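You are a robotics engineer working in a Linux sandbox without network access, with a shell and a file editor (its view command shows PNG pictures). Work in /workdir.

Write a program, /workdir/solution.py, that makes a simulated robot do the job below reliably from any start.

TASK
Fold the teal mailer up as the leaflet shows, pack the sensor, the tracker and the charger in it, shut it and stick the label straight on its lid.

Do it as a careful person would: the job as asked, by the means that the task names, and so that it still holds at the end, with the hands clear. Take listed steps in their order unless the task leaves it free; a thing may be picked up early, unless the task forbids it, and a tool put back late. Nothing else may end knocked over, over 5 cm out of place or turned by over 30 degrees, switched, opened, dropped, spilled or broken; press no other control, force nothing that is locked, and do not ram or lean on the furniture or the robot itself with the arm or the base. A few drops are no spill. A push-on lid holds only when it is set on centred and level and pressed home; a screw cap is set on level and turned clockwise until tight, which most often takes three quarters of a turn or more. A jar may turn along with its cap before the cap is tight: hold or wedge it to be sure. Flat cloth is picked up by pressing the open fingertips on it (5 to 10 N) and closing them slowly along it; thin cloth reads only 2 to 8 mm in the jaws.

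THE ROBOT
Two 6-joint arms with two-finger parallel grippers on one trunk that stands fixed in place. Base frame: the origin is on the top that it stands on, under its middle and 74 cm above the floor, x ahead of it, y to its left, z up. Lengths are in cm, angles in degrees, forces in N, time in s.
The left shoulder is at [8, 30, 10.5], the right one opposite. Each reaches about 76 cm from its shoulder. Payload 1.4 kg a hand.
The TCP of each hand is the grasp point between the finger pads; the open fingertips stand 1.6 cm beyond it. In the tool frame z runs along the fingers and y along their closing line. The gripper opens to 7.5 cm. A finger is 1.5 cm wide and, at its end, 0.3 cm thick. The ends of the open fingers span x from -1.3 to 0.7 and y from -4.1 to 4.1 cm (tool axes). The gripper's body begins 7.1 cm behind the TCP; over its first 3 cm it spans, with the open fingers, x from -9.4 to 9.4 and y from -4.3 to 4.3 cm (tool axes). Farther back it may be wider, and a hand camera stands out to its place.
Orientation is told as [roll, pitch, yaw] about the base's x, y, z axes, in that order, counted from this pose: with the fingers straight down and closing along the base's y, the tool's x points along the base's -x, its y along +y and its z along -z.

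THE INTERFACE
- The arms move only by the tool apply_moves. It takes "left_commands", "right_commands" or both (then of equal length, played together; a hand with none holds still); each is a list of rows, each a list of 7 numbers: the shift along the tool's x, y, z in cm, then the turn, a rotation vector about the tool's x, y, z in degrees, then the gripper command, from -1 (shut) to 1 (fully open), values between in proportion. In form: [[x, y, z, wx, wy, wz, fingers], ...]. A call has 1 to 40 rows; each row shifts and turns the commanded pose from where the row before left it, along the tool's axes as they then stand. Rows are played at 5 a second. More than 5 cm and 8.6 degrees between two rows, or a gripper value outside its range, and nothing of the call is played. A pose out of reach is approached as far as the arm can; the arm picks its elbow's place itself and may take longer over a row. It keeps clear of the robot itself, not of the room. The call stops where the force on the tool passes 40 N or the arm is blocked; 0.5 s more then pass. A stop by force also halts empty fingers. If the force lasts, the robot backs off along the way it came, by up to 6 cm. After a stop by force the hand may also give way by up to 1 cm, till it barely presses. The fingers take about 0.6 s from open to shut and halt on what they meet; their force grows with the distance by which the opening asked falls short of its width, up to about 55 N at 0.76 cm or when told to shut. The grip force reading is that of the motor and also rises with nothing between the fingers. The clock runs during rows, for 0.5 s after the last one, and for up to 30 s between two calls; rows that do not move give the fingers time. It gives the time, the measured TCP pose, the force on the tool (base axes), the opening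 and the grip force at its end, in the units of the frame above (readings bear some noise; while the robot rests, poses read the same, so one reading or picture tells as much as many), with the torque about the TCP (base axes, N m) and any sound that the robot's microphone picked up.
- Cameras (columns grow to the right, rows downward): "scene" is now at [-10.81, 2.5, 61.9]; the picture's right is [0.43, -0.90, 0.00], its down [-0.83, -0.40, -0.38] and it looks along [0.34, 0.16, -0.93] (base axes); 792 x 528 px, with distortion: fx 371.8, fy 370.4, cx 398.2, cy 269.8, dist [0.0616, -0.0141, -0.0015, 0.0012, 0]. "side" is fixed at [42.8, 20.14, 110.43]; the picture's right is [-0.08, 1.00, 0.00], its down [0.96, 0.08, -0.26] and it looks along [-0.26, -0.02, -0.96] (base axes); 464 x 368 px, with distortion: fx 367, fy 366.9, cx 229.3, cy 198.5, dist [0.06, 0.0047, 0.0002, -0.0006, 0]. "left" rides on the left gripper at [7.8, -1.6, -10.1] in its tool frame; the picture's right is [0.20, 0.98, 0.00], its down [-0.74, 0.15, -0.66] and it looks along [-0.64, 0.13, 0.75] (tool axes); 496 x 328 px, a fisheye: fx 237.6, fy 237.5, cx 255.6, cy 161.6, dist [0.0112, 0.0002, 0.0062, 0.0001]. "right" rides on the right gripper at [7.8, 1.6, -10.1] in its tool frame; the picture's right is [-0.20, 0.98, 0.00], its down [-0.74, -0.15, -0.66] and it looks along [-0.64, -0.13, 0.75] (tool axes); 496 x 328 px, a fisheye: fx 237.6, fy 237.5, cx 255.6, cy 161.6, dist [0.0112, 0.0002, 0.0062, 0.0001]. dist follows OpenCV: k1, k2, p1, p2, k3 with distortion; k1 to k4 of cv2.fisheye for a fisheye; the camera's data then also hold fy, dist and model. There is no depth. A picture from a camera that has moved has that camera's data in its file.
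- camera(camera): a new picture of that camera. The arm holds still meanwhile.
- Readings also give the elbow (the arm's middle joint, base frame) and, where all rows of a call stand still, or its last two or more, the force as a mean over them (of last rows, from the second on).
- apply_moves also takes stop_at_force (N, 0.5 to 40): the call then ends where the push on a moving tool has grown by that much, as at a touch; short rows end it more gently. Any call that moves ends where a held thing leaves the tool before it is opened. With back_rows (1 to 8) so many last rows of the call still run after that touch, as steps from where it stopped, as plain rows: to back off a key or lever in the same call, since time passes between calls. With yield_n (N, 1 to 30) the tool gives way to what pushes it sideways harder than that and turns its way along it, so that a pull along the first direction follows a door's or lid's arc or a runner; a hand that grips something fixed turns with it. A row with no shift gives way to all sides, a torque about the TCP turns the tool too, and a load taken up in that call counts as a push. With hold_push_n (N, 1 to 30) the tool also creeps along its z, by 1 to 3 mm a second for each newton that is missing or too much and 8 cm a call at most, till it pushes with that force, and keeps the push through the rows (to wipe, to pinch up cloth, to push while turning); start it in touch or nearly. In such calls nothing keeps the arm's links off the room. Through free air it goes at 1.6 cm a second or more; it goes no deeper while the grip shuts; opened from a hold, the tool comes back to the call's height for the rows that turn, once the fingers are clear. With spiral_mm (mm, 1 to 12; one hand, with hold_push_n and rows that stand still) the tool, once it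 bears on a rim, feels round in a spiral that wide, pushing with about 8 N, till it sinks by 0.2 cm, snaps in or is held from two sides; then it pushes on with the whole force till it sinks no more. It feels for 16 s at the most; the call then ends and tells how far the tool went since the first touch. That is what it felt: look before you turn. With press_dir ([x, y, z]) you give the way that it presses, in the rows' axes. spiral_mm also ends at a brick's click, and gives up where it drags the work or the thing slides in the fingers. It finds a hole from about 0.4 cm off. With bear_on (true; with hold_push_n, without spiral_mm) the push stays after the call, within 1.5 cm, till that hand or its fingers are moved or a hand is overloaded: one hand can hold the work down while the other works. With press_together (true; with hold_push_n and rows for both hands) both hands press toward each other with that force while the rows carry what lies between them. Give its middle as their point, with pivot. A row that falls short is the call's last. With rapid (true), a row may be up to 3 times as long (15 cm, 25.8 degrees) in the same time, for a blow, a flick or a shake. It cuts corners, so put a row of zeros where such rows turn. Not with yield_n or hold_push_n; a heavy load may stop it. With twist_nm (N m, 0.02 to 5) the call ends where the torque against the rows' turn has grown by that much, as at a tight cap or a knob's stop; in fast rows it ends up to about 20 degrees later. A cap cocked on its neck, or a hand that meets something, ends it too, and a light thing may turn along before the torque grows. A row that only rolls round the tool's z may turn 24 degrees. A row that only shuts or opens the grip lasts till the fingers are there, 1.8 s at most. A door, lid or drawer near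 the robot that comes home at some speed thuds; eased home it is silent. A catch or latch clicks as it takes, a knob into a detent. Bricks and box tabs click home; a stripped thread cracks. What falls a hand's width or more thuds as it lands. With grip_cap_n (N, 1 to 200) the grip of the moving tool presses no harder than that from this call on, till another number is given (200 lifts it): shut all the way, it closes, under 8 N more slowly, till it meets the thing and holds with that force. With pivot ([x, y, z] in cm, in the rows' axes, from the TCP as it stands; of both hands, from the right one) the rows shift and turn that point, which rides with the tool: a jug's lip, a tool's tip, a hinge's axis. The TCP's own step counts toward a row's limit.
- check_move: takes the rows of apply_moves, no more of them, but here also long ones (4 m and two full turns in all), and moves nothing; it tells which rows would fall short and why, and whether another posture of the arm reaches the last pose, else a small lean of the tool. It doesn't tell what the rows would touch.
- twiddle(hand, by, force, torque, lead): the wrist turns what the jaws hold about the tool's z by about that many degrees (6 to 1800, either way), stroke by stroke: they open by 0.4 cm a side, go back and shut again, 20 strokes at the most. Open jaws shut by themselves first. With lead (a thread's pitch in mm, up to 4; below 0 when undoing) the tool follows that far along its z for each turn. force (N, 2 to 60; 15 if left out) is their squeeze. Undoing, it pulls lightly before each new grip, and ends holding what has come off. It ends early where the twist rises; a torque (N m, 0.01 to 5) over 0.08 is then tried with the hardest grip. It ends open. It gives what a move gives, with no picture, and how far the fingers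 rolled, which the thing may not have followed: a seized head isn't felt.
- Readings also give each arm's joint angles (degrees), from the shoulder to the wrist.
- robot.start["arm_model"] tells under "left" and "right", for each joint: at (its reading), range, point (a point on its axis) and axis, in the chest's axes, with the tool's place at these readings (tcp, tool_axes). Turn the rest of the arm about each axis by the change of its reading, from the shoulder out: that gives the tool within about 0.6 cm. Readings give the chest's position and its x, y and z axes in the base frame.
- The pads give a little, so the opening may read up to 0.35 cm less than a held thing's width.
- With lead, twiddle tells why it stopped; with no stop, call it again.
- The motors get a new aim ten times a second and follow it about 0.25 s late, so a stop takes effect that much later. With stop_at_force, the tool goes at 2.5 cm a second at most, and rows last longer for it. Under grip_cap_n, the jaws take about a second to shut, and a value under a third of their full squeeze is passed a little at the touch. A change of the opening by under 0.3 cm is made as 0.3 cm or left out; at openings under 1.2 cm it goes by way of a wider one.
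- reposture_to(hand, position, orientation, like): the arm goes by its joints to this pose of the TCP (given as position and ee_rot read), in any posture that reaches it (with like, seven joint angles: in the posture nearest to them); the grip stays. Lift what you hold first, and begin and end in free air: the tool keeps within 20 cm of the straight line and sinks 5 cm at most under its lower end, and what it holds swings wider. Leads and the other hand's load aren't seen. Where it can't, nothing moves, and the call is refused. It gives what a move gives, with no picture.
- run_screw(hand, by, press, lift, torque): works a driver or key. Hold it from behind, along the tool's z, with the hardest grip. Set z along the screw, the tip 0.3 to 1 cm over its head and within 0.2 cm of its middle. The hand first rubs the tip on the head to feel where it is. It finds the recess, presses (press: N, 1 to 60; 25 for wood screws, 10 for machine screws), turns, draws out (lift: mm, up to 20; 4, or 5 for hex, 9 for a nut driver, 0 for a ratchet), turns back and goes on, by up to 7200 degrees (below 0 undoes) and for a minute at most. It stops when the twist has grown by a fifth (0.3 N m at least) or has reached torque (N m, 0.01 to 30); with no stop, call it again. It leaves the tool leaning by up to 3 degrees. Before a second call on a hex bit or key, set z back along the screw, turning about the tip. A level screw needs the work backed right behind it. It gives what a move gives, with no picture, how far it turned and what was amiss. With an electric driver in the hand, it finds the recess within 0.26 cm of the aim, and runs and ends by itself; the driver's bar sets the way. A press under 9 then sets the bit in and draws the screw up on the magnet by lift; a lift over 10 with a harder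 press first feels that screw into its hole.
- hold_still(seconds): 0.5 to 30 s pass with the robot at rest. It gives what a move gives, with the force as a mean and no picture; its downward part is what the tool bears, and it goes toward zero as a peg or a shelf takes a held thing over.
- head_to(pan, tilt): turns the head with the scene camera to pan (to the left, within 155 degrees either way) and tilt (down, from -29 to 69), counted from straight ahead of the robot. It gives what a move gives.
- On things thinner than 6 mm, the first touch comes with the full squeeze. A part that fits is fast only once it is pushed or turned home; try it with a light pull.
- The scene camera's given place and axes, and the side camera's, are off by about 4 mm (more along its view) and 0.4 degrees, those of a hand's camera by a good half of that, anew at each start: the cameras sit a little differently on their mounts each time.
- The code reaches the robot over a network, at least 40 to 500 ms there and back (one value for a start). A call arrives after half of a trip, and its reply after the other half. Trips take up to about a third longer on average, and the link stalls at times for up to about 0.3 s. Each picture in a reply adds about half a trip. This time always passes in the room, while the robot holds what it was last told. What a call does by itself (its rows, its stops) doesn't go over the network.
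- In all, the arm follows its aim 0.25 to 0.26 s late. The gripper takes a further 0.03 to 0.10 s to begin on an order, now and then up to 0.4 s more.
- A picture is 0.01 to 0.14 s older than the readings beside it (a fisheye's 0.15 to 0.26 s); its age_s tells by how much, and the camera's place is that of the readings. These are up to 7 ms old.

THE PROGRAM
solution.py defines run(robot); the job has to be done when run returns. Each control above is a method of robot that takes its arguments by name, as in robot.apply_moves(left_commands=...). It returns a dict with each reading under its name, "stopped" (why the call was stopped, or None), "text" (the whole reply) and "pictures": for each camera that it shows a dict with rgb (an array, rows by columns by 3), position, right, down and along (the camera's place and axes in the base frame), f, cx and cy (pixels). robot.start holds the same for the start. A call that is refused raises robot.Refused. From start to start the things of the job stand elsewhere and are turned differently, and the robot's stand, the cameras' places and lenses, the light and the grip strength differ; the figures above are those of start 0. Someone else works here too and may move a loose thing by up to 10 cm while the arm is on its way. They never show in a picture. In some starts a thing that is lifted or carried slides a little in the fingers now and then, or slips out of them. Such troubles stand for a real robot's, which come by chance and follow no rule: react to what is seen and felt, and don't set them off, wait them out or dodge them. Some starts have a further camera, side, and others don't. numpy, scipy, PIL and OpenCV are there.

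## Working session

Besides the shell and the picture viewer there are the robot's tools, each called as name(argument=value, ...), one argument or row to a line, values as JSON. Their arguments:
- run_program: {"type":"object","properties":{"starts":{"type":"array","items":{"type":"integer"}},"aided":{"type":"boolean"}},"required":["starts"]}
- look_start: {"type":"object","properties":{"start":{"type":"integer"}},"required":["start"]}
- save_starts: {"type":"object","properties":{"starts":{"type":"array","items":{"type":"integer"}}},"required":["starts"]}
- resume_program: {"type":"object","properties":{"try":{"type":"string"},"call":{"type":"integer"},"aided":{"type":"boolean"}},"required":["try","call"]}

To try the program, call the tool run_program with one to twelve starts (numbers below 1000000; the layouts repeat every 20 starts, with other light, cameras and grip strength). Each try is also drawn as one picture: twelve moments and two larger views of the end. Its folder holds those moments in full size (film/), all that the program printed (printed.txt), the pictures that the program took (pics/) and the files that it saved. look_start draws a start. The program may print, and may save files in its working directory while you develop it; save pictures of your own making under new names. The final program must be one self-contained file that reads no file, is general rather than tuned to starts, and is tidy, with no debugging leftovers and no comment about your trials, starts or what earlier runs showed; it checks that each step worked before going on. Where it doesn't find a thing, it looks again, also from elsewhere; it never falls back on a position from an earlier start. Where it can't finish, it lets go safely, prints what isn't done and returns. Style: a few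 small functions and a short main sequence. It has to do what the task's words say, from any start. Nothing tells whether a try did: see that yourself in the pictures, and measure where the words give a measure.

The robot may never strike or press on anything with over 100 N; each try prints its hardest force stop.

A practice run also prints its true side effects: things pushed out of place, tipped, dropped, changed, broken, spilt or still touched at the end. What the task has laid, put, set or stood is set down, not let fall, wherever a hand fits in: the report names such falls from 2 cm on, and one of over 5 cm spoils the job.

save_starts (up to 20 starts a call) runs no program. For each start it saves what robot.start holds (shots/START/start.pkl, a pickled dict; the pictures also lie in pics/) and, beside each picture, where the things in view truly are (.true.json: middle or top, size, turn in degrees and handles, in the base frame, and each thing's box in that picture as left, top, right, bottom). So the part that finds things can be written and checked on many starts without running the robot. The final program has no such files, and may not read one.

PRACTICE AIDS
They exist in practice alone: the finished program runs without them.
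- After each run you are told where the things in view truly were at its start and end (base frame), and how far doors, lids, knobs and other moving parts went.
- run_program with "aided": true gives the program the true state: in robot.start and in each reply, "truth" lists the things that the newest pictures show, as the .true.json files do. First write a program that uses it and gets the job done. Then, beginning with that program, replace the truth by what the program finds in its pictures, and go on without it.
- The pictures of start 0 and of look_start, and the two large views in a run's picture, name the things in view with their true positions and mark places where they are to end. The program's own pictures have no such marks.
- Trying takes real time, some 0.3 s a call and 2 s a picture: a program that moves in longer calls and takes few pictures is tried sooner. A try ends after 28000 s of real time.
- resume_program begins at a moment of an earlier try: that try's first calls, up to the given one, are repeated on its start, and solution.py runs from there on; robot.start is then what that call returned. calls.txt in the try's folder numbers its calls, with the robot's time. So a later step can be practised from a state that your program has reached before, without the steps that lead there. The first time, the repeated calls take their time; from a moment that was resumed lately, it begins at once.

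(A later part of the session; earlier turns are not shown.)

```bash
cd /workdir/dev; cat core.py
```

```text
import re
from contextlib import suppress

import cv2
import numpy as np
from scipy.ndimage import map_coordinates
from scipy.optimize import least_squares
from scipy.spatial import cKDTree
from scipy.spatial.transform import Rotation

X, Y, Z = np.eye(3)
DOWN = np.diag([-1.0, 1.0, -1.0])
TIP = np.array([-0.15, 0.0, 1.6])
JOINTS = [0, 1, 3, 4, 5, 6]
STIFFNESS = np.array([80.0, 80.0, 80.0, 10.0, 10.0, 10.0])
FRICTION = np.radians([0.45, 0.85, 0.95, 0.8, 0.85, 0.8])
SAG = np.radians([0, 0.003, 0.008, 0.04, 0.075, 0.02])
OPEN = 7.5
HULL = np.array([(x, y * s, z) for s in (-1, 1) for x, y, z in
                 [(9.4, 2.9, -11.3), (9.4, 2.9, -14.1), (-9.4, 4.3, -7.2), (0.8, 4.3, -7.2), (-7.7, 3.3, -19.0)]])
BALLS = np.array([(8.0, 1.7, -12.8, 1.9), (3.4, 1.0, -11.7, 1.7), (-4.3, 0, -12.0, 3.0), (-4.3, 0, -16.3, 3.1),
                  (-6.5, 0, -20.4, 3.8)] + [(x, y, -8.2, 1.7) for x in (-8.5, -4.3, 0.0) for y in (-4.6, 0, 4.6)])
FINGER = np.array([(0, 0, -0.8, 0.9), (-0.7, 0, -2.6, 1.4), (-2.0, 0, -4.5, 2.3)])
LINKS = np.maximum(0, 1 - np.abs(np.r_[4, np.linspace(3, 1, 15), 0][:, None] - np.arange(6)))
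MAST = np.array([(0, 0, 0), (-10.8, 0, 62)])


class Stuck(Exception):
    """A step could not be done."""


def unit(v):
    v = np.asarray(v, float)
    return v / np.linalg.norm(v)


def spin(w):
    return cv2.Rodrigues(np.asarray(w, float))[0]


def turn(axis, degrees):
    return spin(unit(axis) * np.radians(degrees))


def turn_of(R):
    return cv2.Rodrigues(R)[0].ravel()


def off_segment(points, a, b):
    share = np.clip(np.sum((points - a) * (b - a), -1) / np.sum((b - a) ** 2, -1), 0, 1)
    return np.linalg.norm(points - a - share[..., None] * (b - a), axis=-1)


def hand(yaw, tilt=0.0, roll=0.0):
    """Tool axes: heading, fingers tilted toward the heading, then leaned to its left."""
    return turn(Z, yaw) @ turn(X, roll) @ turn(Y, -tilt) @ DOWN


def pointing(along, camera):
    """Tool axes with the fingers along one direction and the camera's side toward another."""
    z = unit(along)
    y = unit(np.cross(z, camera))
    return np.c_[np.cross(y, z), y, z]


class Aim:
    """Where the fingertips should be, with the opening and the force they should exert."""

    def __init__(self, p, R, gap=0.0, force=(0, 0, 0)):
        self.p, self.R, self.gap, self.force = np.asarray(p, float), R, gap, np.asarray(force, float)

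    def but(self, by=(0, 0, 0), **changes):
        fields = {"p": self.p + by, "R": self.R, "gap": self.gap, "force": self.force}
        return Aim(**{**fields, **changes})

    def toward(self, other, t):
        R = spin(turn_of(other.R @ self.R.T) * t) @ self.R
        return Aim(self.p + (other.p - self.p) * t, R, self.gap + (other.gap - self.gap) * t,
                   self.force + (other.force - self.force) * t)


class Arm:
    """Kinematics of one arm, with the joint zero errors and the friction of its soft joints."""

    def __init__(self, start, name):
        model, chest = start["arm_model"][name], np.array([0.0, 0.0, 10.5])
        self.name, self.side = name, 1 if name == "left" else -1
        self.home = np.radians(model["at"])[JOINTS]
        self.limits = np.radians(model["range"])[JOINTS]
        self.points = np.array(model["point"])[JOINTS] + chest
        self.axes = np.array([unit(model["axis"][j]) for j in JOINTS])
        self.crosses = np.cross(np.eye(3), self.axes[:, None])
        self.tool = Rotation.from_matrix(np.array(model["tool_axes"]).T).as_matrix()
        self.tip = np.array(model["tcp"]) + chest + self.tool @ TIP
        self.zero, self.mount, self.base = np.zeros(6), np.zeros(6), np.zeros(3)
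        self.trim = np.zeros(6)
        self.way = np.zeros(6)
        self.read(start)
        self.resync()

    def chain(self, q):
        """Fingertip, tool axes, joint places and joint axes for one set of joint angles or a stack of them."""
        R, t, points, axes = np.eye(3), np.zeros(3), [], []
        for point, axis, cross, angle in zip(self.points, self.axes, self.crosses, np.moveaxis(q - self.home, -1, 0)):
            turned = R @ (np.eye(3) + np.multiply.outer(np.sin(angle), cross) + np.multiply.outer(1 - np.cos(angle), cross @ cross))
            t, R = t + (R - turned) @ point, turned
            points.append(R @ point + t)
            axes.append(R @ axis)
        return R @ self.tip + t, R @ self.tool, np.stack(points, -2), np.stack(axes, -2)

    def forward(self, q):
        p, R, points, axes = self.chain(q)
        return p, R, np.vstack([np.cross(axes, p - points).T, 15 * axes.T])

    def balls(self, q, gap=0.0):
        """Centres and radii of balls that fill the hand and, after these, the arm from its wrist to its foot."""
        p, R, points, _ = self.chain(q)
        held = np.vstack([BALLS * (1, -self.side, 1, 1), FINGER + (0, gap / 2, 0, 0), FINGER - (0, gap / 2, 0, 0)])
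        centres = [p[..., None, :] + held[:, :3] @ np.swapaxes(R, -1, -2), LINKS @ points]
        return np.concatenate(centres, -2), np.r_[held[:, 3], np.full(len(LINKS), 4.5)]

    def body(self):
        """Balls that cover the whole arm as it stands, with its foot and plate."""
        centres, radii = self.balls(self.bent(), self.gap)
        return np.vstack([centres, self.points[0] * (1, 1, 0) + [-7 * Y, Z, 7 * Y]]), np.r_[radii, 3, 4.5, 3]

    def clearance(self, q):
        """How far the hand keeps from its own arm and from the mast."""
        (centres, radii), points = self.balls(q), self.chain(q)[2][..., None, :]
        centres, radii, foot = centres[..., :-len(LINKS), :], radii[:-len(LINKS)], self.points[0]
        gaps = [off_segment(centres, foot - 10 * Z, foot + 5.5 * Z) - 5, off_segment(centres, points[..., 1, :, :], points[..., 2, :, :]) - 4.8,
                off_segment(centres, *MAST) - 3.3, np.linalg.norm(centres + 3 * Z, axis=-1) - 7.5]
        return (np.min(gaps, 0) - radii).min(-1)

    def inverse(self, p, R, q, margin=0.0):
        low, high = (self.limits + self.zero[:, None] + np.radians([margin, -margin])).T
        for _ in range(60):
            at, axes, jacobian = self.forward(q)
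            error = np.r_[p - at, 15 * turn_of(R @ axes.T)]
            if np.linalg.norm(error) < 0.005:
                break
            weight = np.array([1, 1, 1, 0.3, 0.3, 0.3])
            free = np.ones(6)
            for _ in range(2):
                J = jacobian * weight[:, None] * free
                step = J.T @ np.linalg.solve(J @ J.T + 0.05 * np.eye(6), error * weight)
                free = free * ~(((q <= low) & (step < 0)) | ((q >= high) & (step > 0)))
            if np.abs(step).max() < 1e-4:
                break
            q = np.clip(q + step * min(1, 0.3 / np.abs(step).max()), low, high)
        return q, np.linalg.norm(error)

    def read(self, reply):
        self.q = np.radians(reply[self.name + "_joint angles"])[JOINTS]
        R = Rotation.from_euler("xyz", reply[self.name + "_ee_rot"], degrees=True).as_matrix() @ DOWN
        self.told = (np.array(reply[self.name + "_position"]) + R @ TIP, R)
        self.gap = reply[self.name + "_gripper_width"]
        self.force = np.array(reply[self.name + "_ft_force"])  # DEV

    def sag(self, q):
        """How far the weight of the hand bends each joint beyond what its motor reads."""
        _, R, jacobian = self.forward(q)
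        return -SAG * (jacobian[2] + np.cross(-11 * R[:, 2], Z) @ jacobian[3:] / 15)

    def bent(self):
        return self.q + self.zero + self.sag(self.q)

    def pose(self):
        p, R, _ = self.forward(self.bent())
        return p + self.base, R

    def solve(self, aim, margin=1.5):
        return self.inverse(aim.p - self.base, aim.R, self.goal, margin)

    def posture(self, aim, margin=3.0):
        """Joint angles for an aim, wherever the arm is now, and by how much they miss it."""
        seed = self.home.copy()
        seed[0] = self.axes[0, 2] * np.arctan2(*(aim.p - 12 * aim.R[:, 2] - self.points[0])[1::-1])
        seed[5] -= self.axes[5] @ self.tool[:, 2] * turn_of(aim.R.T @ self.forward(seed)[1])[2]
        return self.inverse(aim.p - self.base, aim.R, seed, margin)

    def reaches(self, aims, room=0.7):
        """Whether the hand gets to each aim, clear of the table, the mast and its own arm."""
        for aim in aims:
            q, miss = self.posture(aim)
            if miss > 0.1 or (aim.p + HULL @ aim.R.T)[:, 2].min() < 0.7 or self.clearance(q) < room:
                return False
        return True

    def swing(self, aim, obstacles):
        """Joint angles on the way to an aim, by three way points that are bred until the path keeps clear."""
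        end, gap, tree, dice = self.posture(aim)[0], max(aim.gap, self.gap), cKDTree(obstacles), np.random.default_rng(0)

        def paths(vias, count):
            knots = np.linspace(self.goal, end, 5) + np.pad(vias, ((0, 0), (1, 1), (0, 0)))
            blend = np.maximum(0, 1 - np.abs(np.linspace(0, 4, count + 1)[:, None] - np.arange(5)))
            return np.clip(blend @ knots, *(self.limits + self.zero[:, None] + np.radians([3, -3])).T)

        def costs(qs):
            centres, radii = self.balls(qs, gap)
            centres, radii = centres[..., :-8, :] + self.base, radii[:-8]
            rooms = np.min([tree.query(centres, distance_upper_bound=8)[0], centres[..., 2], centres[..., 0] + 8], 0) - radii
            moved = np.linalg.norm(np.gradient(centres, axis=1), axis=-1)
            crowded = (np.maximum(0, 3.5 - rooms) ** 3 * moved).sum(-1) + 5 * np.maximum(0, 3 - self.clearance(qs)) ** 3 * moved.mean(-1)
            return crowded.sum(1) + 8 * np.linalg.norm(np.diff(qs, axis=1), axis=-1).sum(1)

        high = self.posture(Aim((42, 30 * self.side, 30), hand(0, 40)))[0]
        bulge = (high - np.linspace(self.goal, end, 5)[1:4]) * (0, 1, 1, 1, 1, 0)
        vias = np.multiply.outer(np.linspace(0, 1.2, 7), bulge)
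        for spread in np.geomspace(0.25, 0.04, 9):
            best = vias[np.argsort(costs(paths(vias, 32)))[:4]]
            vias = np.vstack([best, np.repeat(best, 9, 0) + dice.normal(0, spread, (36, 3, 6)) * (dice.random((36, 3, 6)) < 0.4)])
        return paths(best[:1], 4 * int(np.degrees(np.abs(end - self.goal).max()) / 24 + 2))[0, 1:]

    def resync(self):
        self.sent, self.goal = self.told, self.bent()
        self.aim = Aim(*self.pose(), gap=self.aim.gap if hasattr(self, "aim") else OPEN)

    def command(self, aim):
        """The pose to send so that the hand comes to lie at the aim and exerts its force."""
        goal, _ = self.solve(aim)
        self.worst = max(getattr(self, 'worst', 0), self.solve(aim)[1])  # DEV
        self.way = np.clip(self.way + (goal - self.goal) / np.radians(0.15), -1, 1)
        self.goal, self.aim = goal, aim
        load = self.forward(goal)[2][:3].T @ aim.force / 100 / STIFFNESS
        q = goal - self.zero - self.sag(goal) + self.way * FRICTION + self.trim + load
        return self.forward(np.clip(q, *(self.limits + np.radians([0.3, -0.3])).T))[:2]

    def row(self, pose, share):
        """The row that takes the command by this share of its way to the pose."""
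        (p0, R0), (p1, R1) = self.sent, pose
        R = R0 @ spin(turn_of(R0.T @ R1) * share)
        self.sent = (p0 - R0 @ TIP) * (1 - share) + (p1 - R1 @ TIP) * share + R @ TIP, R
        return row_between((p0, R0), self.sent, self.aim.gap)


def row_between(a, b, gap):
    shift = a[1].T @ (b[0] - b[1] @ TIP - a[0]) + TIP
    return np.r_[shift, np.degrees(turn_of(a[1].T @ b[1])), np.clip(2 * gap / OPEN - 1, -1, 1)].tolist()


def steps(a, b, stride, swing):
    return int(np.ceil(max(1e-6, np.linalg.norm(a[0] - b[0]) / stride, np.degrees(np.linalg.norm(turn_of(a[1].T @ b[1]))) / swing)))


class Rig:
    """Both arms and their motion."""

    def __init__(self, robot):
        self.robot, self.clicks = robot, 0
        self.arms = self.left, self.right = Arm(robot.start, "left"), Arm(robot.start, "right")

    def obstacles(self):
        """Points that a swinging hand keeps away from."""
        return np.linspace(*MAST, 30)

    def note(self, reply):
        """Take in a reply's readings, and tell why the call was cut short, if it was."""
        self.clicks += str(reply.get("heard")).count("click")
        short = " ".join(f"{name}: {reply[name]}" for name in reply if "out of reach" in name)
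        for arm in self.arms:
            arm.read(reply)
            if reply["stopped"] or f"{arm.name} hand" in short:
                arm.resync()
        return reply["stopped"] or short

    def wait(self, seconds):
        self.note(self.robot.hold_still(seconds=seconds))

    def play(self, ticks):
        """Send the arms through these aims, a row or more for each; tells how many were begun, and what cut it."""
        rows = []
        for count, tick in enumerate(ticks, 1):
            poses = {arm: arm.command(aim) for arm, aim in tick.items()}
            for left in range(max(steps(arm.sent, pose, 4.6, 8.5) for arm, pose in poses.items()), 0, -1):
                rows.append((count, {arm: (arm.row(pose, 1 / left), arm.sent, arm.goal, arm.aim) for arm, pose in poses.items()}))
        for arm in ticks[0]:  # DEV
            if arm.worst > 0.3: print('     ? IK', arm.name, round(arm.worst, 1), np.degrees(arm.goal).round())  # DEV
            arm.worst = 0  # DEV
        for first in range(0, len(rows), 40):
            chunk = rows[first:first + 40]
            reply = self.robot.apply_moves(**{f"{arm.name}_commands": [row[arm][0] for _, row in chunk] for arm in ticks[0]})
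            last = re.search(r"row (\d+)", reply["stopped"] or " ".join(reply[name] for name in reply if "out of reach" in name))
            begun, states = chunk[min(int(last[1]), len(chunk)) - 1 if last else -1]
            for arm, state in states.items():
                _, arm.sent, arm.goal, arm.aim = state
            cut = self.note(reply)
            if cut:
                return begun, cut
        return len(ticks), None

    def move(self, paths, speed=15.0, rest=0):
        """Lead each arm through its list of aims, in step with the other, at speed cm/s."""
        paths = {arm: [arm.aim] + (path if isinstance(path, list) else [path]) for arm, path in paths.items()}
        pressing = {arm: arm.aim for arm in self.arms if arm.aim.force.any()}
        ticks = []
        for k in range(1, max(map(len, paths.values()))):
            legs = {arm: (path[min(k - 1, len(path) - 1)], path[min(k, len(path) - 1)]) for arm, path in paths.items()}
            count = max(steps((a.p, a.R), (b.p, b.R), speed / 5, 7.0) for a, b in legs.values())
            ticks += [{arm: a.toward(b, i / count) for arm, (a, b) in legs.items()} for i in range(1, count + 1)]
        ticks += ticks[-1:] * rest
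        for cuts in range(9):
            begun, cut = self.play(ticks)
            if not cut or ("out of reach" in cut and begun == len(ticks)):
                return
            if "left the tool" not in cut and "out of reach" not in cut:
                break
            ticks = [{**pressing, **tick} for tick in ticks[min(begun + cuts // 3, len(ticks) - 1):]]
        raise Stuck(f"the arm was held up ({cut})")

    def travel(self, aims, rest=0):
        """Swing the arms by their joints to these aims."""
        others = [centres + radii[:, None] * way for centres, radii in (arm.body() for arm in self.arms if arm not in aims) for way in (X, Y, Z, -X, -Y, -Z)]
        swings = {arm: arm.swing(aim, np.vstack([self.obstacles(), *others])) for arm, aim in aims.items()}
        self.move({arm: [Aim(p + arm.base, R, aims[arm].gap) for p, R, _ in map(arm.forward, qs)] for arm, qs in swings.items()}, 20, rest)

    def allows(self, arm, aim):
        """Whether the robot's own guard lets the hand come down to an aim and stray a little about it."""
        strays = [aim.but(by=by) for by in (7 * Z, -0.5 * Z, X, Y, -X, -Y)]
        qs = [*np.linspace(arm.goal, arm.posture(strays[0])[0], 7)[1:-1], *(arm.posture(stray)[0] for stray in strays)]
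        poses = [arm.sent] + [arm.forward(q - arm.zero - arm.sag(q))[:2] for q in qs]
        rows = [row_between(a, b, aim.gap) for a, b in zip(poses, poses[1:])]
        short = re.search(r"short: row ([\d, ]+)", self.robot.check_move(**{f"{arm.name}_commands": rows})["text"])
        return not short or int(short[1].split(",")[-1]) <= 5

    def guide(self, arm, aims, speed=8.0, drift=(0, 0, 0)):
        """Go through the aims one by one, making up for the lag, but not where the hand presses hard."""
        for aim in aims:
            self.move({arm: aim.but(by=drift)}, speed)
            lag = aim.p - arm.pose()[0]
            if np.linalg.norm(aim.force) > 7:
                lag -= unit(aim.force) * (unit(aim.force) @ lag)
            drift = np.clip(drift + 0.7 * lag, -2.5, 2.5)
        return drift

    def settle(self, arms, tolerance=0.2, tries=3):
        """In free air, trim the commands until the joints stand at their goals."""
        for _ in range(tries):
            off = [arm for arm in arms if np.linalg.norm(arm.forward(arm.bent())[0] - arm.forward(arm.goal)[0]) > tolerance]
            if not off:
                return
            for arm in off:
                error = arm.goal - arm.bent()
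                short = (error * arm.way > 0) | (np.abs(error) < np.radians(0.15))
                arm.trim = np.clip(arm.trim + np.where(short, error, 0.5 * error), -0.02, 0.02)
                arm.way = np.where(short, arm.way, np.sign(error))
            self.move({arm: arm.aim for arm in off}, rest=1)

    def lift(self, *arms, by=8.0, gap=None):
        """Take the force off and go straight up."""
        loose = {arm: arm.aim.but(force=(0, 0, 0), gap=arm.aim.gap if gap is None else gap) for arm in arms}
        self.move({arm: [aim, aim, aim.but(by=by * Z)] for arm, aim in loose.items()})

    def aside(self, *arms):
        """Take the hands out of the way and out of the picture."""
        aims = {arm: Aim((33, 34 * arm.side, 13), hand(0, 10), arm.aim.gap) for arm in arms or self.arms}
        aims = {arm: aim for arm, aim in aims.items() if np.linalg.norm(arm.aim.p - aim.p) > 1}
        if aims:
            self.travel(aims)

    def let_go(self):
        """Set down what a hand carries, loosen the grips and draw back from the work."""
        for arm in self.arms:
            here = Aim(*arm.pose(), arm.aim.gap)
            if arm.gap > arm.aim.gap + 3:
                here = here.but(p=(*here.p[:2], 0.7))
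            loose = here.but(gap=min(OPEN, arm.gap + 2))
            back = loose.but(by=-3 * loose.R[:, 2])
            if here.p[2] < 12.5 or arm.aim.force.any():
                with suppress(Stuck):
                    self.move({arm: [here, loose, loose, loose, back, back.but(by=max(2, 10 - back.p[2]) * Z)]}, speed=8)
```

```bash
cd /workdir/dev; cat job.py steps.py
```

```text
from find import *

SURVEY = [(((25, 19, 11), (-85, 25, 0)), ((25, 2, 11), (90, 25, 0))),
          (((35, 17, 7), (-100, 30, -10)), ((34, 0, 8), (105, 35, 20))),
          (((36, 14, 10), (-120, 20, 15)), ((37, -2, 12), (125, 25, 0))),
          (((22, 22, 10), (-75, 5, 0)), ((15, 3, 12), (90, 20, -10)))]


class Job(Rig):
    """The robot with its eyes, and what it knows of the table and the mailer."""

    def __init__(self, robot):
        super().__init__(robot)
        self.scene_error, self.edge, self.box, self.feeder = np.zeros(6), None, None, np.zeros((0, 3))
        self.folds, self.captive = {}, set()

    def obstacles(self):
        return np.vstack([super().obstacles(), self.feeder, *([surface(self.box, self.folds)] if self.box else [])])

    def picture(self, name):
        return View(self.robot.camera(camera=name)["pictures"][name])

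    def view(self, arm=None):
        """A new picture from the head or from a hand, with the camera's true place."""
        view = self.picture(arm.name if arm else "scene")
        view.place, view.axes = hand_camera(arm, view, arm.q) if arm else shifted(view.place, view.axes, self.scene_error)
        return view

    def plan(self, middle, reach, level=0.0, arm=None):
        plan = Plan(self.view(arm), middle, reach, level, 0.15 if arm else 0.2)
        for balls in (self.left.body(), self.right.body(), (np.linspace(*MAST, 20)[:8], np.full(8, 3.5))):
            plan.hide(*balls)
        return plan

    def glimpse(self, loose):
        plan = self.plan((self.box.x, self.box.y), 36)
        plan.hide_dark()
        found = find_mailer(plan, self.box, self.folds, loose)
        self.compare(found, plan, loose)  # DEV
        return found

    def look(self):
        """Find where the mailer lies and how its loose creases stand."""
        for pan in (0, 15, -15):
            if pan:
                self.aside()
                self.note(self.robot.head_to(pan=pan, tilt=66))
            found = self.glimpse([name for name in self.folds if name not in self.captive])
            if pan:
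                self.note(self.robot.head_to(pan=0, tilt=69))
            if found:
                self.box, self.folds = found[0], {**self.folds, **found[1]}
                return
        raise Stuck("the mailer is not to be seen")

    def hover(self, aims):
        """Swing the hands to these aims over the mailer, and make sure that it still lies there."""
        self.travel(aims)
        found = self.glimpse([])
        if found and self.box.differs(found[0], 1.8, 10):
            raise Stuck("the mailer has been moved")

    def find(self, name):
        """Search the table for a thing: from the head, then from over the table with a hand."""
        middle, level, arm = ((10, 50), 7.5, self.left) if name == "label" else ((17, -8), SIZES[name][2], self.right)
        for spot in (None, (24, 16), (14, 14), (30, 32)):
            if spot:
                self.travel({arm: Aim((spot[0], spot[1] * arm.side + 22 * (arm.side > 0), 19), hand(60, 30), OPEN)}, rest=2)
            thing = find_thing(name, self.plan(middle, 26 if name == "label" else 38, level, spot and arm))
            self.compare_thing(name, thing, spot and arm)  # DEV
            if thing:
                return thing
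        raise Stuck(f"the {name} is not to be seen")

    def insist(self, act, done, failure, tries=3):
        """Act, clear the hands and look, until the outcome is as it should be."""
        for _ in range(tries):
            try:
                act()
            except Stuck as why:
                print(f"Starting this step again: {why}.")
                self.let_go()
                failed = True
            else:
                failed = False
            self.aside()
            self.look()
            if not failed and done():
                return
        raise Stuck(failure)


def first_reached(arm, choices, room=0.7):
    for path in choices:
        if arm.reaches(path, room):
            return path
    raise Stuck(f"the {arm.name} hand cannot reach its place")


def survey(job):
    """Learn the errors of arms and cameras from the flat blank, and find the table's edge."""
    job.note(job.robot.head_to(pan=0, tilt=69))
    for _ in range(3):
        scene, shots = job.picture("scene"), []
        pose = find_flat(scene)
        if pose is None:
            job.aside()
            continue
        for pair in SURVEY:
            job.move({arm: Aim(p, hand(*angles), OPEN) for arm, (p, angles) in zip(job.arms, pair)}, rest=2)
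            shots += [(arm, job.picture(arm.name), arm.q) for arm in job.arms]
        job.aside()
        fit, misses = calibrate(job.arms, scene, shots, pose)
        for arm in job.arms:
            arm.resync()
        job.scene_error, job.box = fit[3:9], Frame(*fit[:3])
        job.look()
        print(fit[:9], fit[9:15], fit[24:30], np.mean(np.abs(misses) < 0.008))  # DEV
        if not job.box.differs(Frame(*fit[:3]), 0.6, 2) and np.mean(np.abs(misses) < 0.008) > 0.5:
            job.edge = find_edge(job.view())
            return
    raise Stuck("the flat mailer could not be made out")
from job import *

PLOUGH = [(-32, 6, -1, 33, 20), (-28, 6, -1.5, 33, 20), (-27, 6, 0, 32, 20), (-25.5, 5.5, 4, 20, 25), (-23, 5, 9, 10, 30), (-21, 5, 11, 8, 30),
          (-18, 4, 12.5, 8, 30), (-16, 4, 12, 8, 30), (-14.5, 4, 9.5, 8, 30), (-12.5, 4, 5.5, 12, 25), (-10.5, 3, 3, 18, 20)]
ROLL = [(4.3, 20.5, 1, 38), (3.5, 19, 4.5, 42), (2, 16.5, 7.5, 52), (1, 13, 9.3, 65), (-0.3, 10, 9.3, 80), (-0.7, 7.5, 8.5, 90, 2),
        (-0.7, 5.8, 7.8, 90, 5), (-0.7, 5, 6.5, 90, 7.5), (-0.7, 5, 4.8, 90, 7.5),
        (-1, 5.6, 3.3, 90, 6), (-1, 7, 2.2, 90, 3.6)]
RAKE = [(-11.2, 17.5, 9, OPEN), (-11.2, 11.8, 3, OPEN), (-8.5, 11.8, 3, OPEN), (-6, 12.4, 3.5, 4)]
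CREEP = 11


def close_on_card(job, arm, path):
    job.move({arm: path}, 8, rest=3)
    print('    pinch', arm.gap)  # DEV
    if not 0.08 < arm.gap < 1:
        raise Stuck("the card is not between the fingers")


def slide_to_edge(job):
    """Slide the flat blank until its front wall juts out over the table's edge."""
    def wanted():
        box = job.box
        return np.array([job.edge - 7 + 0.06 * abs(box.yaw) - box.x, 14 + 0.15 * max(box.yaw, 0) - box.y, 0])

    def slide():
        arm, shift = job.right, wanted() * min(1.65, 16 / np.linalg.norm(wanted()))
        press, push = Aim(job.box.at((0, 0, 0.3)) + (-2, -8, 0) - 0.2 * shift, hand(70, 15), 4.5), 2.5 * unit(shift) - 6 * Z
        job.hover({arm: press.but(by=6 * Z)})
        job.move({arm: [press.but(by=1.5 * Z), press, press.but(force=-6 * Z), press.but(force=push), press.but(by=shift, force=push)]}, 6, rest=1)
        show(job, arm)  # DEV
        job.lift(arm)
        job.box = Frame(*(job.box.at((0, 0, 0)) + 0.6 * shift)[:2], job.box.yaw)

    def there():
        return abs(wanted()[0]) < 1 and abs(wanted()[1]) < 4

    if not there():
        job.insist(slide, there, "the blank would not slide to the table's edge", tries=5)


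def carry(job, stations):
    """Pinch the front wall and carry the mailer through as many of these stations as one grip allows."""
    def pinch(box, v, R, lift):
        return box.aim((5.65, v, 3.0 + lift), R)

    def progress(arm, v, R):
        aims = [pinch(job.box, v, R, 5)] + [pinch(station, v, R, lift) for station in stations]
        return next((k for k, aim in enumerate(aims) if not arm.reaches([aim])), len(aims)) - 1

    lift = 3.0 if len(stations) > 3 else 1.0
    arms = [job.left if stations[-1].yaw > 0 else job.right] if job.captive else [job.right, job.left]
    grips = [(arm, v, hand(heading, tilt)) for v in (0, 3, -3) for tilt in (10, 0, 20, -10, -20, 30) for heading in (90, -90) for arm in arms]
    count, (arm, v, R) = max(((progress(*grip), grip) for grip in grips), key=lambda choice: choice[0])
    if count < 1:
        raise Stuck("no hand can carry the mailer on")
    print('grip', arm.name, v, R[:, 2], count, len(stations))  # DEV
    grip = pinch(job.box, v, R, 0).but(gap=4)
    job.hover({arm: grip.but(by=6 * Z)})
    close_on_card(job, arm, [grip, grip.but(gap=0)])
    carried = [pinch(station, v, R, lift) for station in [job.box] + stations[:count]]
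    job.move({arm: carried + [carried[-1].but(by=-lift * Z)]}, 10, rest=1)
    job.box = stations[count - 1]
    job.lift(arm, by=6, gap=4)


def place_box(job, setback, y, yaw):
    """Bring the mailer to this pose, its middle setback from the table's edge; a flat lid is swung wide of the arm's foot."""
    goal = Frame(job.edge - setback, y, yaw)

    def move_on():
        by = wrapped(yaw - job.box.yaw)
        wide = 0 if "lid" in job.folds else 4 * min(1, abs(by) / 100)
        carry(job, [Frame(job.box.x + t * (goal.x - job.box.x) + wide * np.sin(np.pi * t), job.box.y + t * (y - job.box.y), job.box.yaw + t * by)
                    for t in np.linspace(0, 1, int(abs(by) / 18) + 2)[1:]])

    def there():
        return abs(job.box.x - goal.x) < 1 and not job.box.differs(goal, 2, 5)

    if not there():
        job.insist(move_on, there, "the mailer could not be put in place", tries=5)


def overbend(job, arm, box, hinge, aims, angle):
    """Push a wall through these aims, ever harder, until it leans in by the angle, and hold it there while the card gives."""
    drift = np.zeros(3)
    for aim in aims:
        drift = job.guide(arm, [aim], drift=drift)
        u, _, z = box.local(arm.pose()[0]) - (hinge, 0, 0.6)
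        if np.linalg.norm(aim.force) > 12: local(job, box, arm); print('    angle', np.degrees(np.arctan2(z, u * np.sign(hinge))).round(), 'r', np.hypot(u, z).round(1))  # DEV
        if np.degrees(np.arctan2(z, u * np.sign(hinge))) > angle:
            break
    job.wait(6)


def raise_front(job):
    """Hold the floor down and push the front wall far past upright, so that it springs back to upright."""
    slide_to_edge(job)
    side = 1 if job.box.yaw > 1 else -1
    box, (pusher, holder) = job.box.on(side), job.arms[::side]

    def arc(angle, push=0, radius=5.1, off=0.5, inward=0):
        out, up, firm = way(0, -angle), way(0, -angle - 90), np.clip((angle - 105) / 25, 0, 1)
        return box.aim((5.65, 3, 0.3) + radius * out - off * up, hand(-90, 45 - 13 * firm, -25 - 7 * firm), force=push * up - inward * out)

    hold, = first_reached(holder, ([box.aim((-6, -1, 0.3), hand(90 + by, 35), OPEN)] for by in (0, 15, 30)))
    job.hover({holder: hold.but(by=7 * Z), pusher: arc(0, 0, 8.8, -7)})
    job.move({holder: hold.but(by=2 * Z), pusher: arc(0, 0, 8.8, -2)})
    job.move({holder: [hold, hold.but(force=-20 * Z)], pusher: arc(-10, 0, 8.3)}, 8)
    job.folds.update({"front": 90, ("front ear", 1): -25, ("front ear", -1): -25})
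    job.move({pusher: [arc(-12, 0, 5.4), arc(0, 1, 5.3, inward=1), arc(15, 3, 5.3, inward=1), arc(30, 3), arc(45, 4), arc(60, 4)]}, 7)
    knots = [(80, 4.5), (100, 5.5), (118, 6), (130, 8), (138, 13), (144, 16), (146, 18), (146, 20), (146, 22), (146, 23)]
    overbend(job, pusher, box, 5.65, [arc(angle, push, off=0.35) for angle, push in knots], 148)
    job.move({pusher: [arc(135, 5), arc(120, 2), arc(105, 1), arc(90), arc(70)]}, 8)
    job.lift(pusher, holder, by=6)


def raise_back(job):
    """Hold the floor down, plough in under the lid and push the back wall far past upright."""
    place_box(job, 4.5, -2, -100)
    box, (pusher, holder) = job.box, job.arms

    def plough(u, v, z, dip, heading, force=(0, 0, 0)):
        return box.aim((u, v, z), pointing(way(heading, dip), -Y), force=force)

    def arc(angle, push, dip, off=0.5):
        out, up = way(180, -angle), way(180, -angle - 90)
        return plough(*((-5.65, 1, 0.15) + 4.8 * out - off * up), dip, 5, push * up)

    hold, behind = box.aim((2.4, -1, 0.3), pointing(way(180, 79), -Y)), [plough(-26, 3, 5, 35, 15), plough(-16, 3, 5, 35, 5)]
    flat = job.folds.get("back", 0) < 55
    job.hover({holder: hold.but(by=10 * Z), pusher: plough(-33, 6, 5, 33, 20)})
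    job.move({holder: [hold.but(by=2 * Z), hold, hold.but(force=-22 * Z)]}, 8)
    job.folds.update({"back": 88, "lid": -40, ("back ear", 1): -35, ("back ear", -1): -35})
    job.move({pusher: [plough(*knot) for knot in PLOUGH] if flat else behind}, 8)
    knots = [(35, 1, 20), (45, 2, 22), (60, 3, 25), (80, 4, 28), (100, 5, 31), (120, 6, 34), (135, 10, 35, 0.3), (146, 15, 35, 0.3)]
    knots += [(155, push, 35, 0.3) for push in (18, 20, 22, 23, 24, 24)]
    overbend(job, pusher, box, -5.65, [arc(*knot) for knot in knots[0 if flat else 3:]], 160)
    job.move({pusher: [arc(130, 4, 35), arc(105, 1, 35), arc(85, 0, 35)] + behind[::-1]}, 8)
    job.lift(holder)


def raise_walls(job):
    job.insist(lambda: raise_front(job), lambda: job.folds["front"] > 83, "the front wall does not stand")
    job.insist(lambda: raise_back(job), lambda: job.folds["back"] > 83, "the back wall does not stand")


def crease(job, arm, grip, angles):
    """Turn a pinched flap from the first angle to the second, hold it while the card gives, and ease it back to the third."""
    job.move({arm: [grip(angle) for angle in np.linspace(angles[0], angles[1], 9)]}, 8)
    show(job, arm); truth(job)  # DEV
    job.wait(CREEP)
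    job.move({arm: [grip(angle) for angle in np.linspace(angles[1], angles[2], 5)]}, 8, rest=1)


def fold_ear(job, box, arm, end):
    """Pinch the front (end 1) or back (end -1) ear and turn it in; a back ear is first raked out from under the lid."""
    def grip(angle, gap=0.0):
        heading = 90 + end * angle
        R = hand(heading - 180, 22) if end > 0 else hand(heading, 6)
        return box.aim((end * 5.65, 9.48, 4.2) + 3.4 * way(heading, 0), R, gap)

    name = ("front ear" if end > 0 else "back ear", box.side)
    start = max(job.folds[name], -30 if end > 0 else 25)
    path = [grip(start, 5.5).but(by=5 * Z), grip(start, 5.5)]
    if job.folds[name] < 25 and end < 0:
        path = [box.aim(p, hand(90, -30), gap, finger=-X) for *p, gap in RAKE]
    job.travel({arm: path[0]})
    job.move({arm: path[1]}, rest=1)
    close_on_card(job, arm, path[2:] + [grip(start, 2.5), grip(start)])
    job.folds[name] = 90
    crease(job, arm, grip, (start, 157, 95))
    job.lift(arm, by=5, gap=3.5)


def fold_ears(job):
    for side in (1, -1):
        def unfolded():
            return [end for end, name in ((-1, "back ear"), (1, "front ear")) if job.folds[name, side] < 78]

        def fold_both():
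            place_box(job, 2, 0, 0)
            box, (worker, holder) = job.box.on(side), job.arms[::side]
            hold = box.aim((-1, -16, 0.3), hand(90, 35), 5)
            job.hover({holder: hold.but(by=6 * Z)})
            job.move({holder: [hold, hold.but(force=-14 * Z)]}, 8)
            for end in unfolded():
                fold_ear(job, box, worker, end)
            job.lift(holder)

        job.insist(fold_both, lambda: not unfolded(), "an ear does not stay in")


def roll_side(job, side):
    """Lift a side flap from below, lay it over the ears and squeeze its tabs into the floor."""
    place_box(job, 2, 0, 0)
    box, (worker, holder) = job.box.on(side), job.arms[::side]

    def at(u, v, z, dip, gap=0.0):
        return box.aim((u, v, z), pointing(way(-90, dip), -X), gap, finger=-Y)

    hold, rolled = box.aim((-0.5, -4.5, 0.3), pointing(way(90, 68), -Y), 4), job.folds.get(("top", side), 0) > 60
    job.hover({holder: hold.but(by=10 * Z), worker: at(-0.7, 5, 10, 90, OPEN) if rolled else at(4.8, 27, 6, 50)})
    job.move({holder: [hold.but(by=2 * Z), hold, hold.but(force=-14 * Z)]}, 8)
    job.folds.update({("outer", side): 90, ("top", side): 88, ("inner", side): 92})
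    if not rolled:
        job.move({worker: at(4.8, 26, 1, 42)})
        job.settle([worker])
        job.move({worker: [at(4.8, 25.5, -2.2, 38), at(4.8, 21, -2.2, 38)]}, 8)
    drift = job.guide(worker, [at(*knot) for knot in ROLL[7 if rolled else 0:]], 6)
    job.move({holder: hold.but(force=-6 * Z)})
    grip, seated = at(-1, 8.6, 4.6, 90, 1.8).but(by=drift * (1, 0, 1)), False
    for gap in (0.88, 0.8, 0.94, 0.72, 0.85, 0.8):
        job.move({worker: grip}, 4, rest=1)
        job.move({worker: [grip.but(gap=gap), grip.but(by=-0.5 * Z, gap=gap), grip.but(by=-1.5 * Z, gap=gap, force=-22 * Z)]}, 2, rest=2)
        local(job, box, worker); truth(job)  # DEV
        job.move({worker: grip.but(p=worker.pose()[0], gap=gap)})
        job.move({worker: worker.aim.but(gap=1.8)}, rest=1)
        if seated:
            break
        seated = job.clicks >= 2
    job.lift(worker, gap=3)
    job.lift(holder)


def roll_sides(job):
    for side in (1, -1):
        job.clicks = 0
        job.insist(lambda: roll_side(job, side), lambda: job.clicks >= 2 and job.folds["outer", side] > 80, "a side wall has not locked")
        square = {**{(name, side): 90 for name in HALF_PANELS if name != "wing"}, "front": 90, "back": 90}
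        job.folds.update(square)
        job.captive.update(square)
```

```bash
cd /workdir/dev; cat fold.py lid.py pack.py main.py
```

```text
from core import *


def wrapped(degrees, period=360):
    return (degrees + period / 2) % period - period / 2


class Frame:
    """A thing's axes on the table: u to its front, v to the side that is worked on (the left if side is 1), z up."""

    def __init__(self, x, y, yaw, side=1):
        self.x, self.y, self.yaw, self.side = x, y, yaw, side
        self.axes = turn(Z, yaw) * [1, side, 1]

    def on(self, side):
        return Frame(self.x, self.y, self.yaw, side)

    def at(self, p):
        return self.axes @ p + [self.x, self.y, 0]

    def local(self, p):
        return self.axes.T @ (p - self.at((0, 0, 0)))

    def differs(self, other, distance, degrees):
        return np.hypot(self.x - other.x, self.y - other.y) > distance or abs(wrapped(self.yaw - other.yaw)) > degrees

    def aim(self, p, R, gap=0.0, force=(0, 0, 0), finger=None):
        """An aim told in this frame; with finger, p is the tip of the finger that lies that way."""
        if finger is not None:
            p = p - np.sign(R[:, 1] @ finger) * R[:, 1] * gap / 2
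        return Aim(self.at(p), self.axes @ R * [1, self.side, 1], gap, self.axes @ force)


def way(heading, dip):
    """A direction by its heading and its angle below the level."""
    heading, dip = np.radians([heading, dip])
    return np.array([np.cos(heading) * np.cos(dip), np.sin(heading) * np.cos(dip), -np.sin(dip)])


HALF_PANELS = {
    "outer": ("floor", [(5.65, 9.82), (5.65, 16.12), (-5.65, 16.12), (-5.65, 9.82)]),
    "top": ("outer", [(5.5, 16.12), (5.35, 16.8), (-5.35, 16.8), (-5.5, 16.12)]),
    "inner": ("top", [(5.35, 16.8), (5.05, 23.0), (-5.05, 23.0), (-5.35, 16.8)]),
    "front ear": ("front", [(11.75, 9.48), (11.7, 12.2), (10.25, 14.6), (5.9, 14.6), (5.9, 9.48)]),
    "back ear": ("back", [(-5.9, 9.48), (-5.9, 14.6), (-10.25, 14.6), (-11.7, 12.2), (-11.75, 9.48)]),
    "wing": ("lid", [(-11.95, 8.65), (-12.3, 9.6), (-13, 11), (-14.6, 12.6), (-16.9, 14.1), (-20.4, 14.1), (-22.25, 8.65)])}
PANELS = {
    "floor": (None, [(5.65, 9.82), (-5.65, 9.82), (-5.65, -9.82), (5.65, -9.82)]),
    "front": ("floor", [(5.65, -9.48), (11.93, -9.48), (11.93, -1.3), (11.0, 0), (11.93, 1.3), (11.93, 9.48), (5.65, 9.48)]),
    "back": ("floor", [(-5.65, 9.48), (-11.95, 9.48), (-11.95, -9.48), (-5.65, -9.48)]),
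    "lid": ("back", [(-11.95, 8.65), (-23, 8.65), (-23, -8.65), (-11.95, -8.65)]),
    "tuck": ("lid", [(-23, 8.3), (-26.6, 8.3), (-27.6, 8), (-28.35, 7.3), (-28.65, 6.3),
                     (-28.65, -6.3), (-28.35, -7.3), (-27.6, -8), (-26.6, -8.3), (-23, -8.3)]),
    **{(name, side): ((parent, side) if parent in HALF_PANELS else parent, [(u, v * side) for u, v in outline[::side]])
       for side in (1, -1) for name, (parent, outline) in HALF_PANELS.items()}}


def panels(box, folds):
    """Corners and normal of each panel, with every crease folded up by its angle in folds."""
    placed, shapes = {None: (box.on(1).axes, box.at((0, 0, 0)))}, {}
    for name, (parent, outline) in PANELS.items():
        (R, t), corners = placed[parent], np.c_[outline, np.full(len(outline), 0.15)]
        fold = turn(corners[0] - corners[-1], folds.get(name, 0))
        R, t = placed[name] = R @ fold, t + R @ (corners[0] - fold @ corners[0])
        shapes[name] = corners @ R.T + t, R[:, 2]
    return shapes


def surface(box, folds):
    """Points along the edges of all panels and across them."""
    edges = [(a, b, corners.mean(0)) for corners, _ in panels(box, folds).values() for a, b in zip(corners, np.roll(corners, 1, 0))]
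    return np.vstack([middle + share * (np.linspace(a, b, int(share * np.linalg.norm(a - b) / 1.5) + 2) - middle)
                      for a, b, middle in edges for share in (1, 0.7, 0.4, 0.1)])
from steps import *


def on_lid(opened, s, v, d=0.0):
    """A point s from the hinge and d under the lid, which stands open by that angle."""
    return np.array([-5.65, v, 6.45]) + s * way(0, -opened) + d * way(0, 90 - opened)


def pinch(job, arm, grip, gap, come):
    """Come in to this grip on a sheet of card and close on it."""
    job.hover({arm: grip.but(by=come, gap=gap)})
    job.move({arm: grip.but(gap=gap)}, rest=1)
    job.settle([arm], 0.3, 2)
    close_on_card(job, arm, [grip])


def fold_wing(job, side):
    """Hold the box by its front wall and crease one of the lid's wings."""
    place_box(job, 6, 0, -45 * side)
    box, (worker, holder), opened = job.box.on(side), job.arms[::side], 90 - job.folds["lid"]

    def grip(angle):
        along, out = way(0, -opened), turn(way(0, -opened), -angle) @ Y
        return box.aim(on_lid(opened, 6.0, 8.65) + 3.3 * out, pointing(-along - 0.8 * out, -out))

    start = job.folds.get(("wing", side), 0)
    pinch(job, holder, box.aim((5.65, -4.5, 4.0), hand(90, 48)), 4, 6 * Z)
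    pinch(job, worker, grip(start), 6 if start < 30 else 3.5, -5 * grip(start).R[:, 2])
    job.folds["wing", side] = 90
    crease(job, worker, grip, (start, 152, 92))
    loose = grip(92).but(gap=2.5)
    job.move({worker: [loose, loose, loose.but(by=box.axes @ (3.5 * way(0, 90 - opened)) - 2.5 * loose.R[:, 2])]})
    job.lift(holder, gap=4, by=6)


def fold_tuck(job):
    """Crease the tuck flap at the lid's end."""
    place_box(job, 6, 0, -45)
    box, arm, opened, start = job.box, job.right, 90 - job.folds["lid"], job.folds.get("tuck", 0)

    def grip(angle):
        out = way(0, angle - opened)
        return box.aim(on_lid(opened, 11.05, 3) + 3.6 * out, pointing(Y - out, -Y))

    pinch(job, arm, grip(start), 5, box.axes @ (5 * way(0, start - opened)))
    job.folds["tuck"] = 72
    crease(job, arm, grip, (start, 135, 80))
    loose = grip(80).but(gap=2.5)
    job.move({arm: [loose, loose, loose.but(by=box.axes @ (5 * way(0, 80 - opened)))]})


def fold_flaps(job):
    for side in (-1, 1):
        job.insist(lambda: fold_wing(job, side), lambda: job.folds["wing", side] > 80, "a wing of the lid does not stay in")
        job.captive.add(("wing", side))
    job.insist(lambda: fold_tuck(job), lambda: job.folds["tuck"] > 58, "the tuck flap does not stay bent")


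def close_lid(job):
    """Roll the lid down with one hand while the other keeps the tuck flap bent in behind the front wall."""
    box, (pusher, guide), start = job.box, job.arms, 90 - job.folds["lid"]

    def on_top(opened, push=0.0, ahead=0.0):
        R = pointing(way(0, np.interp(opened, [30, 100], [50, 25])), -Z)
        return box.aim(on_lid(opened, 8.8, -1, -0.25), R, 6, push * way(0, 90 - opened) + ahead * X)

    def on_tuck(opened, fold, push=0.0, r=3.8, off=0.3):
        out, face = way(0, fold - opened), way(0, fold - opened - 90)
        return box.aim(on_lid(opened, 11.05, 0) + r * out + off * face, pointing(way(90 - box.yaw, 18), -Y), force=-push * face)

    if start > 20:
        hold = box.aim((4.7, -3, 6.6), pointing(way(90 - box.yaw, 20), -Y))
        job.hover({guide: hold.but(by=5 * Z), pusher: on_top(start).but(by=box.axes @ (-4 * way(0, 90 - start)))})
        job.move({guide: [hold.but(by=1.5 * Z), hold, hold.but(force=-10 * Z)]}, 8)
        job.move({pusher: [on_top(start)] + [on_top(opened, 2.5) for opened in (115, 95, 78, 62, 50) if opened < start] + [on_top(42, 2.5, -1)]}, 8)
        local(job, box, guide, pusher); truth(job)  # DEV
        job.move({guide: [hold, hold.but(by=0.6 * Z), hold.but(by=box.axes @ (6, 0, 1)), on_tuck(42, 80, off=3)]}, 10)
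        for opened, fold, r, push in ((42, 85, 3.8, 0.5), (42, 103, 3.8, 2.5), (42, 120, 3.8, 4), (35, 120, 3.7, 4), (28, 118, 3.4, 4), (20, 112, 2.8, 4)):
            job.move({pusher: on_top(opened, 3, 0.5 * push - 1), guide: on_tuck(opened, fold, push, r)}, 4)
        local(job, box, guide, pusher); truth(job)  # DEV
        job.move({guide: [guide.aim.but(force=(0, 0, 0)), on_tuck(20, 100, r=2, off=5)], pusher: on_top(18, 3, -1)})
    else:
        job.hover({pusher: on_top(start).but(by=4 * Z)})
    job.folds.update({"lid": 90, "tuck": 90})
    job.move({pusher: [on_top(8, 4), on_top(0, 6), on_top(0, 12)]}, 5, rest=2)
    local(job, box, pusher); truth(job)  # DEV
    job.wait(CREEP)
    job.lift(pusher)


def shut(job):
    job.insist(lambda: close_lid(job), lambda: job.folds["lid"] > 84 and job.folds["tuck"] > 78, "the lid does not stay shut")
    job.folds.update({"lid": 90, "tuck": 90})
    job.captive.update(("lid", "tuck"))
from lid import *

SLOTS = {"sensor": 5.2, "charger": -5.2, "tracker": 0.0}


def grasps(name, upright):
    """Ways to take a thing in its own frame, the handiest first; upright ones suit the mailer."""
    length, width, _ = SIZES[name]
    ways = [(abs(skew) + abs(tilt - 20) / 3 + abs(roll) + 25 * (across > 0), hand(across + skew + flip, tilt, roll), across)
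            for across, skews in ((0, (0, 12, -12)), (90, (0,))) for skew in skews for flip in (0, 180)
            for tilt in (20, 10, 0, -10, -20, 30) for roll in (0, 10, -10)]
    for cost, R, across in sorted(ways, key=lambda way: way[0]):
        if (cost < 4 or not upright) and (length < 6.8 or not across):
            yield (0, 0, 0.5), R, OPEN if across else width + 2.4


def holding(job, name):
    if job.right.gap < 3.3:
        raise Stuck(f"the {name} is not in the fingers")


def take(job, name, thing, grasp):
    """Come down on a thing, after a closer look from the hand, grasp it and lift it a little."""
    arm = job.right
    job.travel({arm: thing.aim(*grasp).but(by=7 * Z)}, rest=2)
    closer = find_thing(name, job.plan((thing.x, thing.y), 16, SIZES[name][2], arm))
    job.compare_thing(name, closer, arm)  # DEV
    if closer:
        closer = Frame(closer.x, closer.y, thing.yaw + wrapped(closer.yaw - thing.yaw, 180))
        if closer.differs(thing, 2, 15):
            raise Stuck(f"the {name} has been moved")
    aim = (closer or thing).aim(*grasp)
    job.move({arm: aim.but(by=2.5 * Z)}, 10, rest=1)
    job.settle([arm])
    if np.linalg.norm((arm.pose()[0] - aim.p)[:2]) > 0.8:
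        raise Stuck(f"the hand does not get over the {name}")
    job.move({arm: [aim, aim, aim.but(gap=0)]}, 8, rest=4)
    show(job, arm, tag=name)  # DEV
    job.lift(arm, by=5)
    holding(job, name)


def set_down(job, name, aim, opening):
    arm = job.right
    job.move({arm: aim.but(by=1.5 * Z)}, 10, rest=1)
    job.settle([arm])
    job.move({arm: [aim, aim.but(force=-3 * Z)]}, 5, rest=1)
    show(job, arm, tag='down')  # DEV
    holding(job, name)
    loose = aim.but(gap=arm.gap + opening)
    job.move({arm: [loose] * 3 + [loose.but(by=-3 * aim.R[:, 2]), loose.but(by=5 * Z - 3 * aim.R[:, 2])]})


def reachable_grasp(job, name, thing, upright):
    return next((grasp for room in (1.5, 0.7) for grasp in grasps(name, upright)
                 if job.right.reaches([thing.aim(*grasp), thing.aim(*grasp).but(by=7 * Z)], room) and job.allows(job.right, thing.aim(*grasp))), None)


def parking(job, name):
    return {"sensor": Frame(job.edge - 12.7, -32, -80), "tracker": Frame(job.edge - 4.2, -35, 0), "charger": Frame(job.edge - 4.2, -28, 0)}[name]


def park(job, name):
    """Put a thing by, beyond the sweep of the blank and where it is easy to take again."""
    thing = job.find(name)
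    grasp = reachable_grasp(job, name, thing, False)
    if grasp is None:
        raise Stuck(f"the {name} is out of reach")
    down, _ = first_reached(job.right, ([aim, aim.but(by=5 * Z)] for by in (0, 180, 15, -15, 165, 195)
                                        for aim in [parking(job, name).aim((0, 0, 0.5), turn(Z, by) @ grasp[1])]))
    take(job, name, thing, grasp)
    job.travel({job.right: down.but(by=5 * Z)})
    holding(job, name)
    set_down(job, name, down, 1.6)


def clear_table(job):
    for name in ("sensor", "tracker", "charger"):
        job.insist(lambda: park(job, name), lambda: not job.find(name).differs(parking(job, name), 2.5, 180), f"the {name} lies in the way", tries=5)


def put_in(job, name):
    arm, thing = job.right, job.find(name)
    grasp = reachable_grasp(job, name, thing, True)
    if grasp is None:
        park(job, name)
        raise Stuck(f"the {name} had to be turned first")
    take(job, name, thing, grasp)
    down = job.box.aim((-0.4, SLOTS[name], 0.8), hand(180, 20, -2.3 * SLOTS[name]))
    job.lift(arm, by=4)
    job.hover({arm: down.but(by=9 * Z - 2 * down.R[:, 2] * (1, 1, 0))})
    holding(job, name)
    job.move({arm: down.but(by=-4 * down.R[:, 2])})
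    set_down(job, name, down, 0.8)
    job.lift(arm, by=3)


def left_out(job, name):
    thing = find_thing(name, job.plan((17, -8), 38, SIZES[name][2]))
    job.compare_thing(name, thing, None)  # DEV
    return thing and (np.abs(job.box.local(thing.at((0, 0, 0)))) > (5.65, 9.8, 1)).any()


def pack(job):
    """Turn the box so that the label will go on easily, and lay the three things in it side by side."""
    (_, skew, _), _ = choose_grip(job.left, find_label(job))
    place_box(job, 8, -6, -55 - max(skew, 0))
    for name in SLOTS:
        job.insist(lambda: put_in(job, name), lambda: not left_out(job, name), f"the {name} is not in the mailer", tries=5)
from label import *

STEPS = [(survey, "finding the mailer"), (clear_table, "making room"), (raise_walls, "raising the front and back walls"),
         (fold_ears, "turning the ears in"), (roll_sides, "locking the side walls"), (fold_flaps, "creasing the lid's flaps"),
         (pack, "packing the sensor, the tracker and the charger"), (shut, "shutting the lid"), (stick_label, "sticking the label on")]


def run(robot):
    job = Job(robot)
    for done, (step, _) in enumerate(STEPS):
        try:
            step(job)
        except (Stuck, robot.Refused) as why:
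            print(f"Stopped: {why}. Not done: {'; '.join(what for _, what in STEPS[done:])}.")
            with suppress(Stuck, robot.Refused):
                job.let_go()
                job.aside()
            return
    print("The mailer is folded, packed, shut and labelled.")
```

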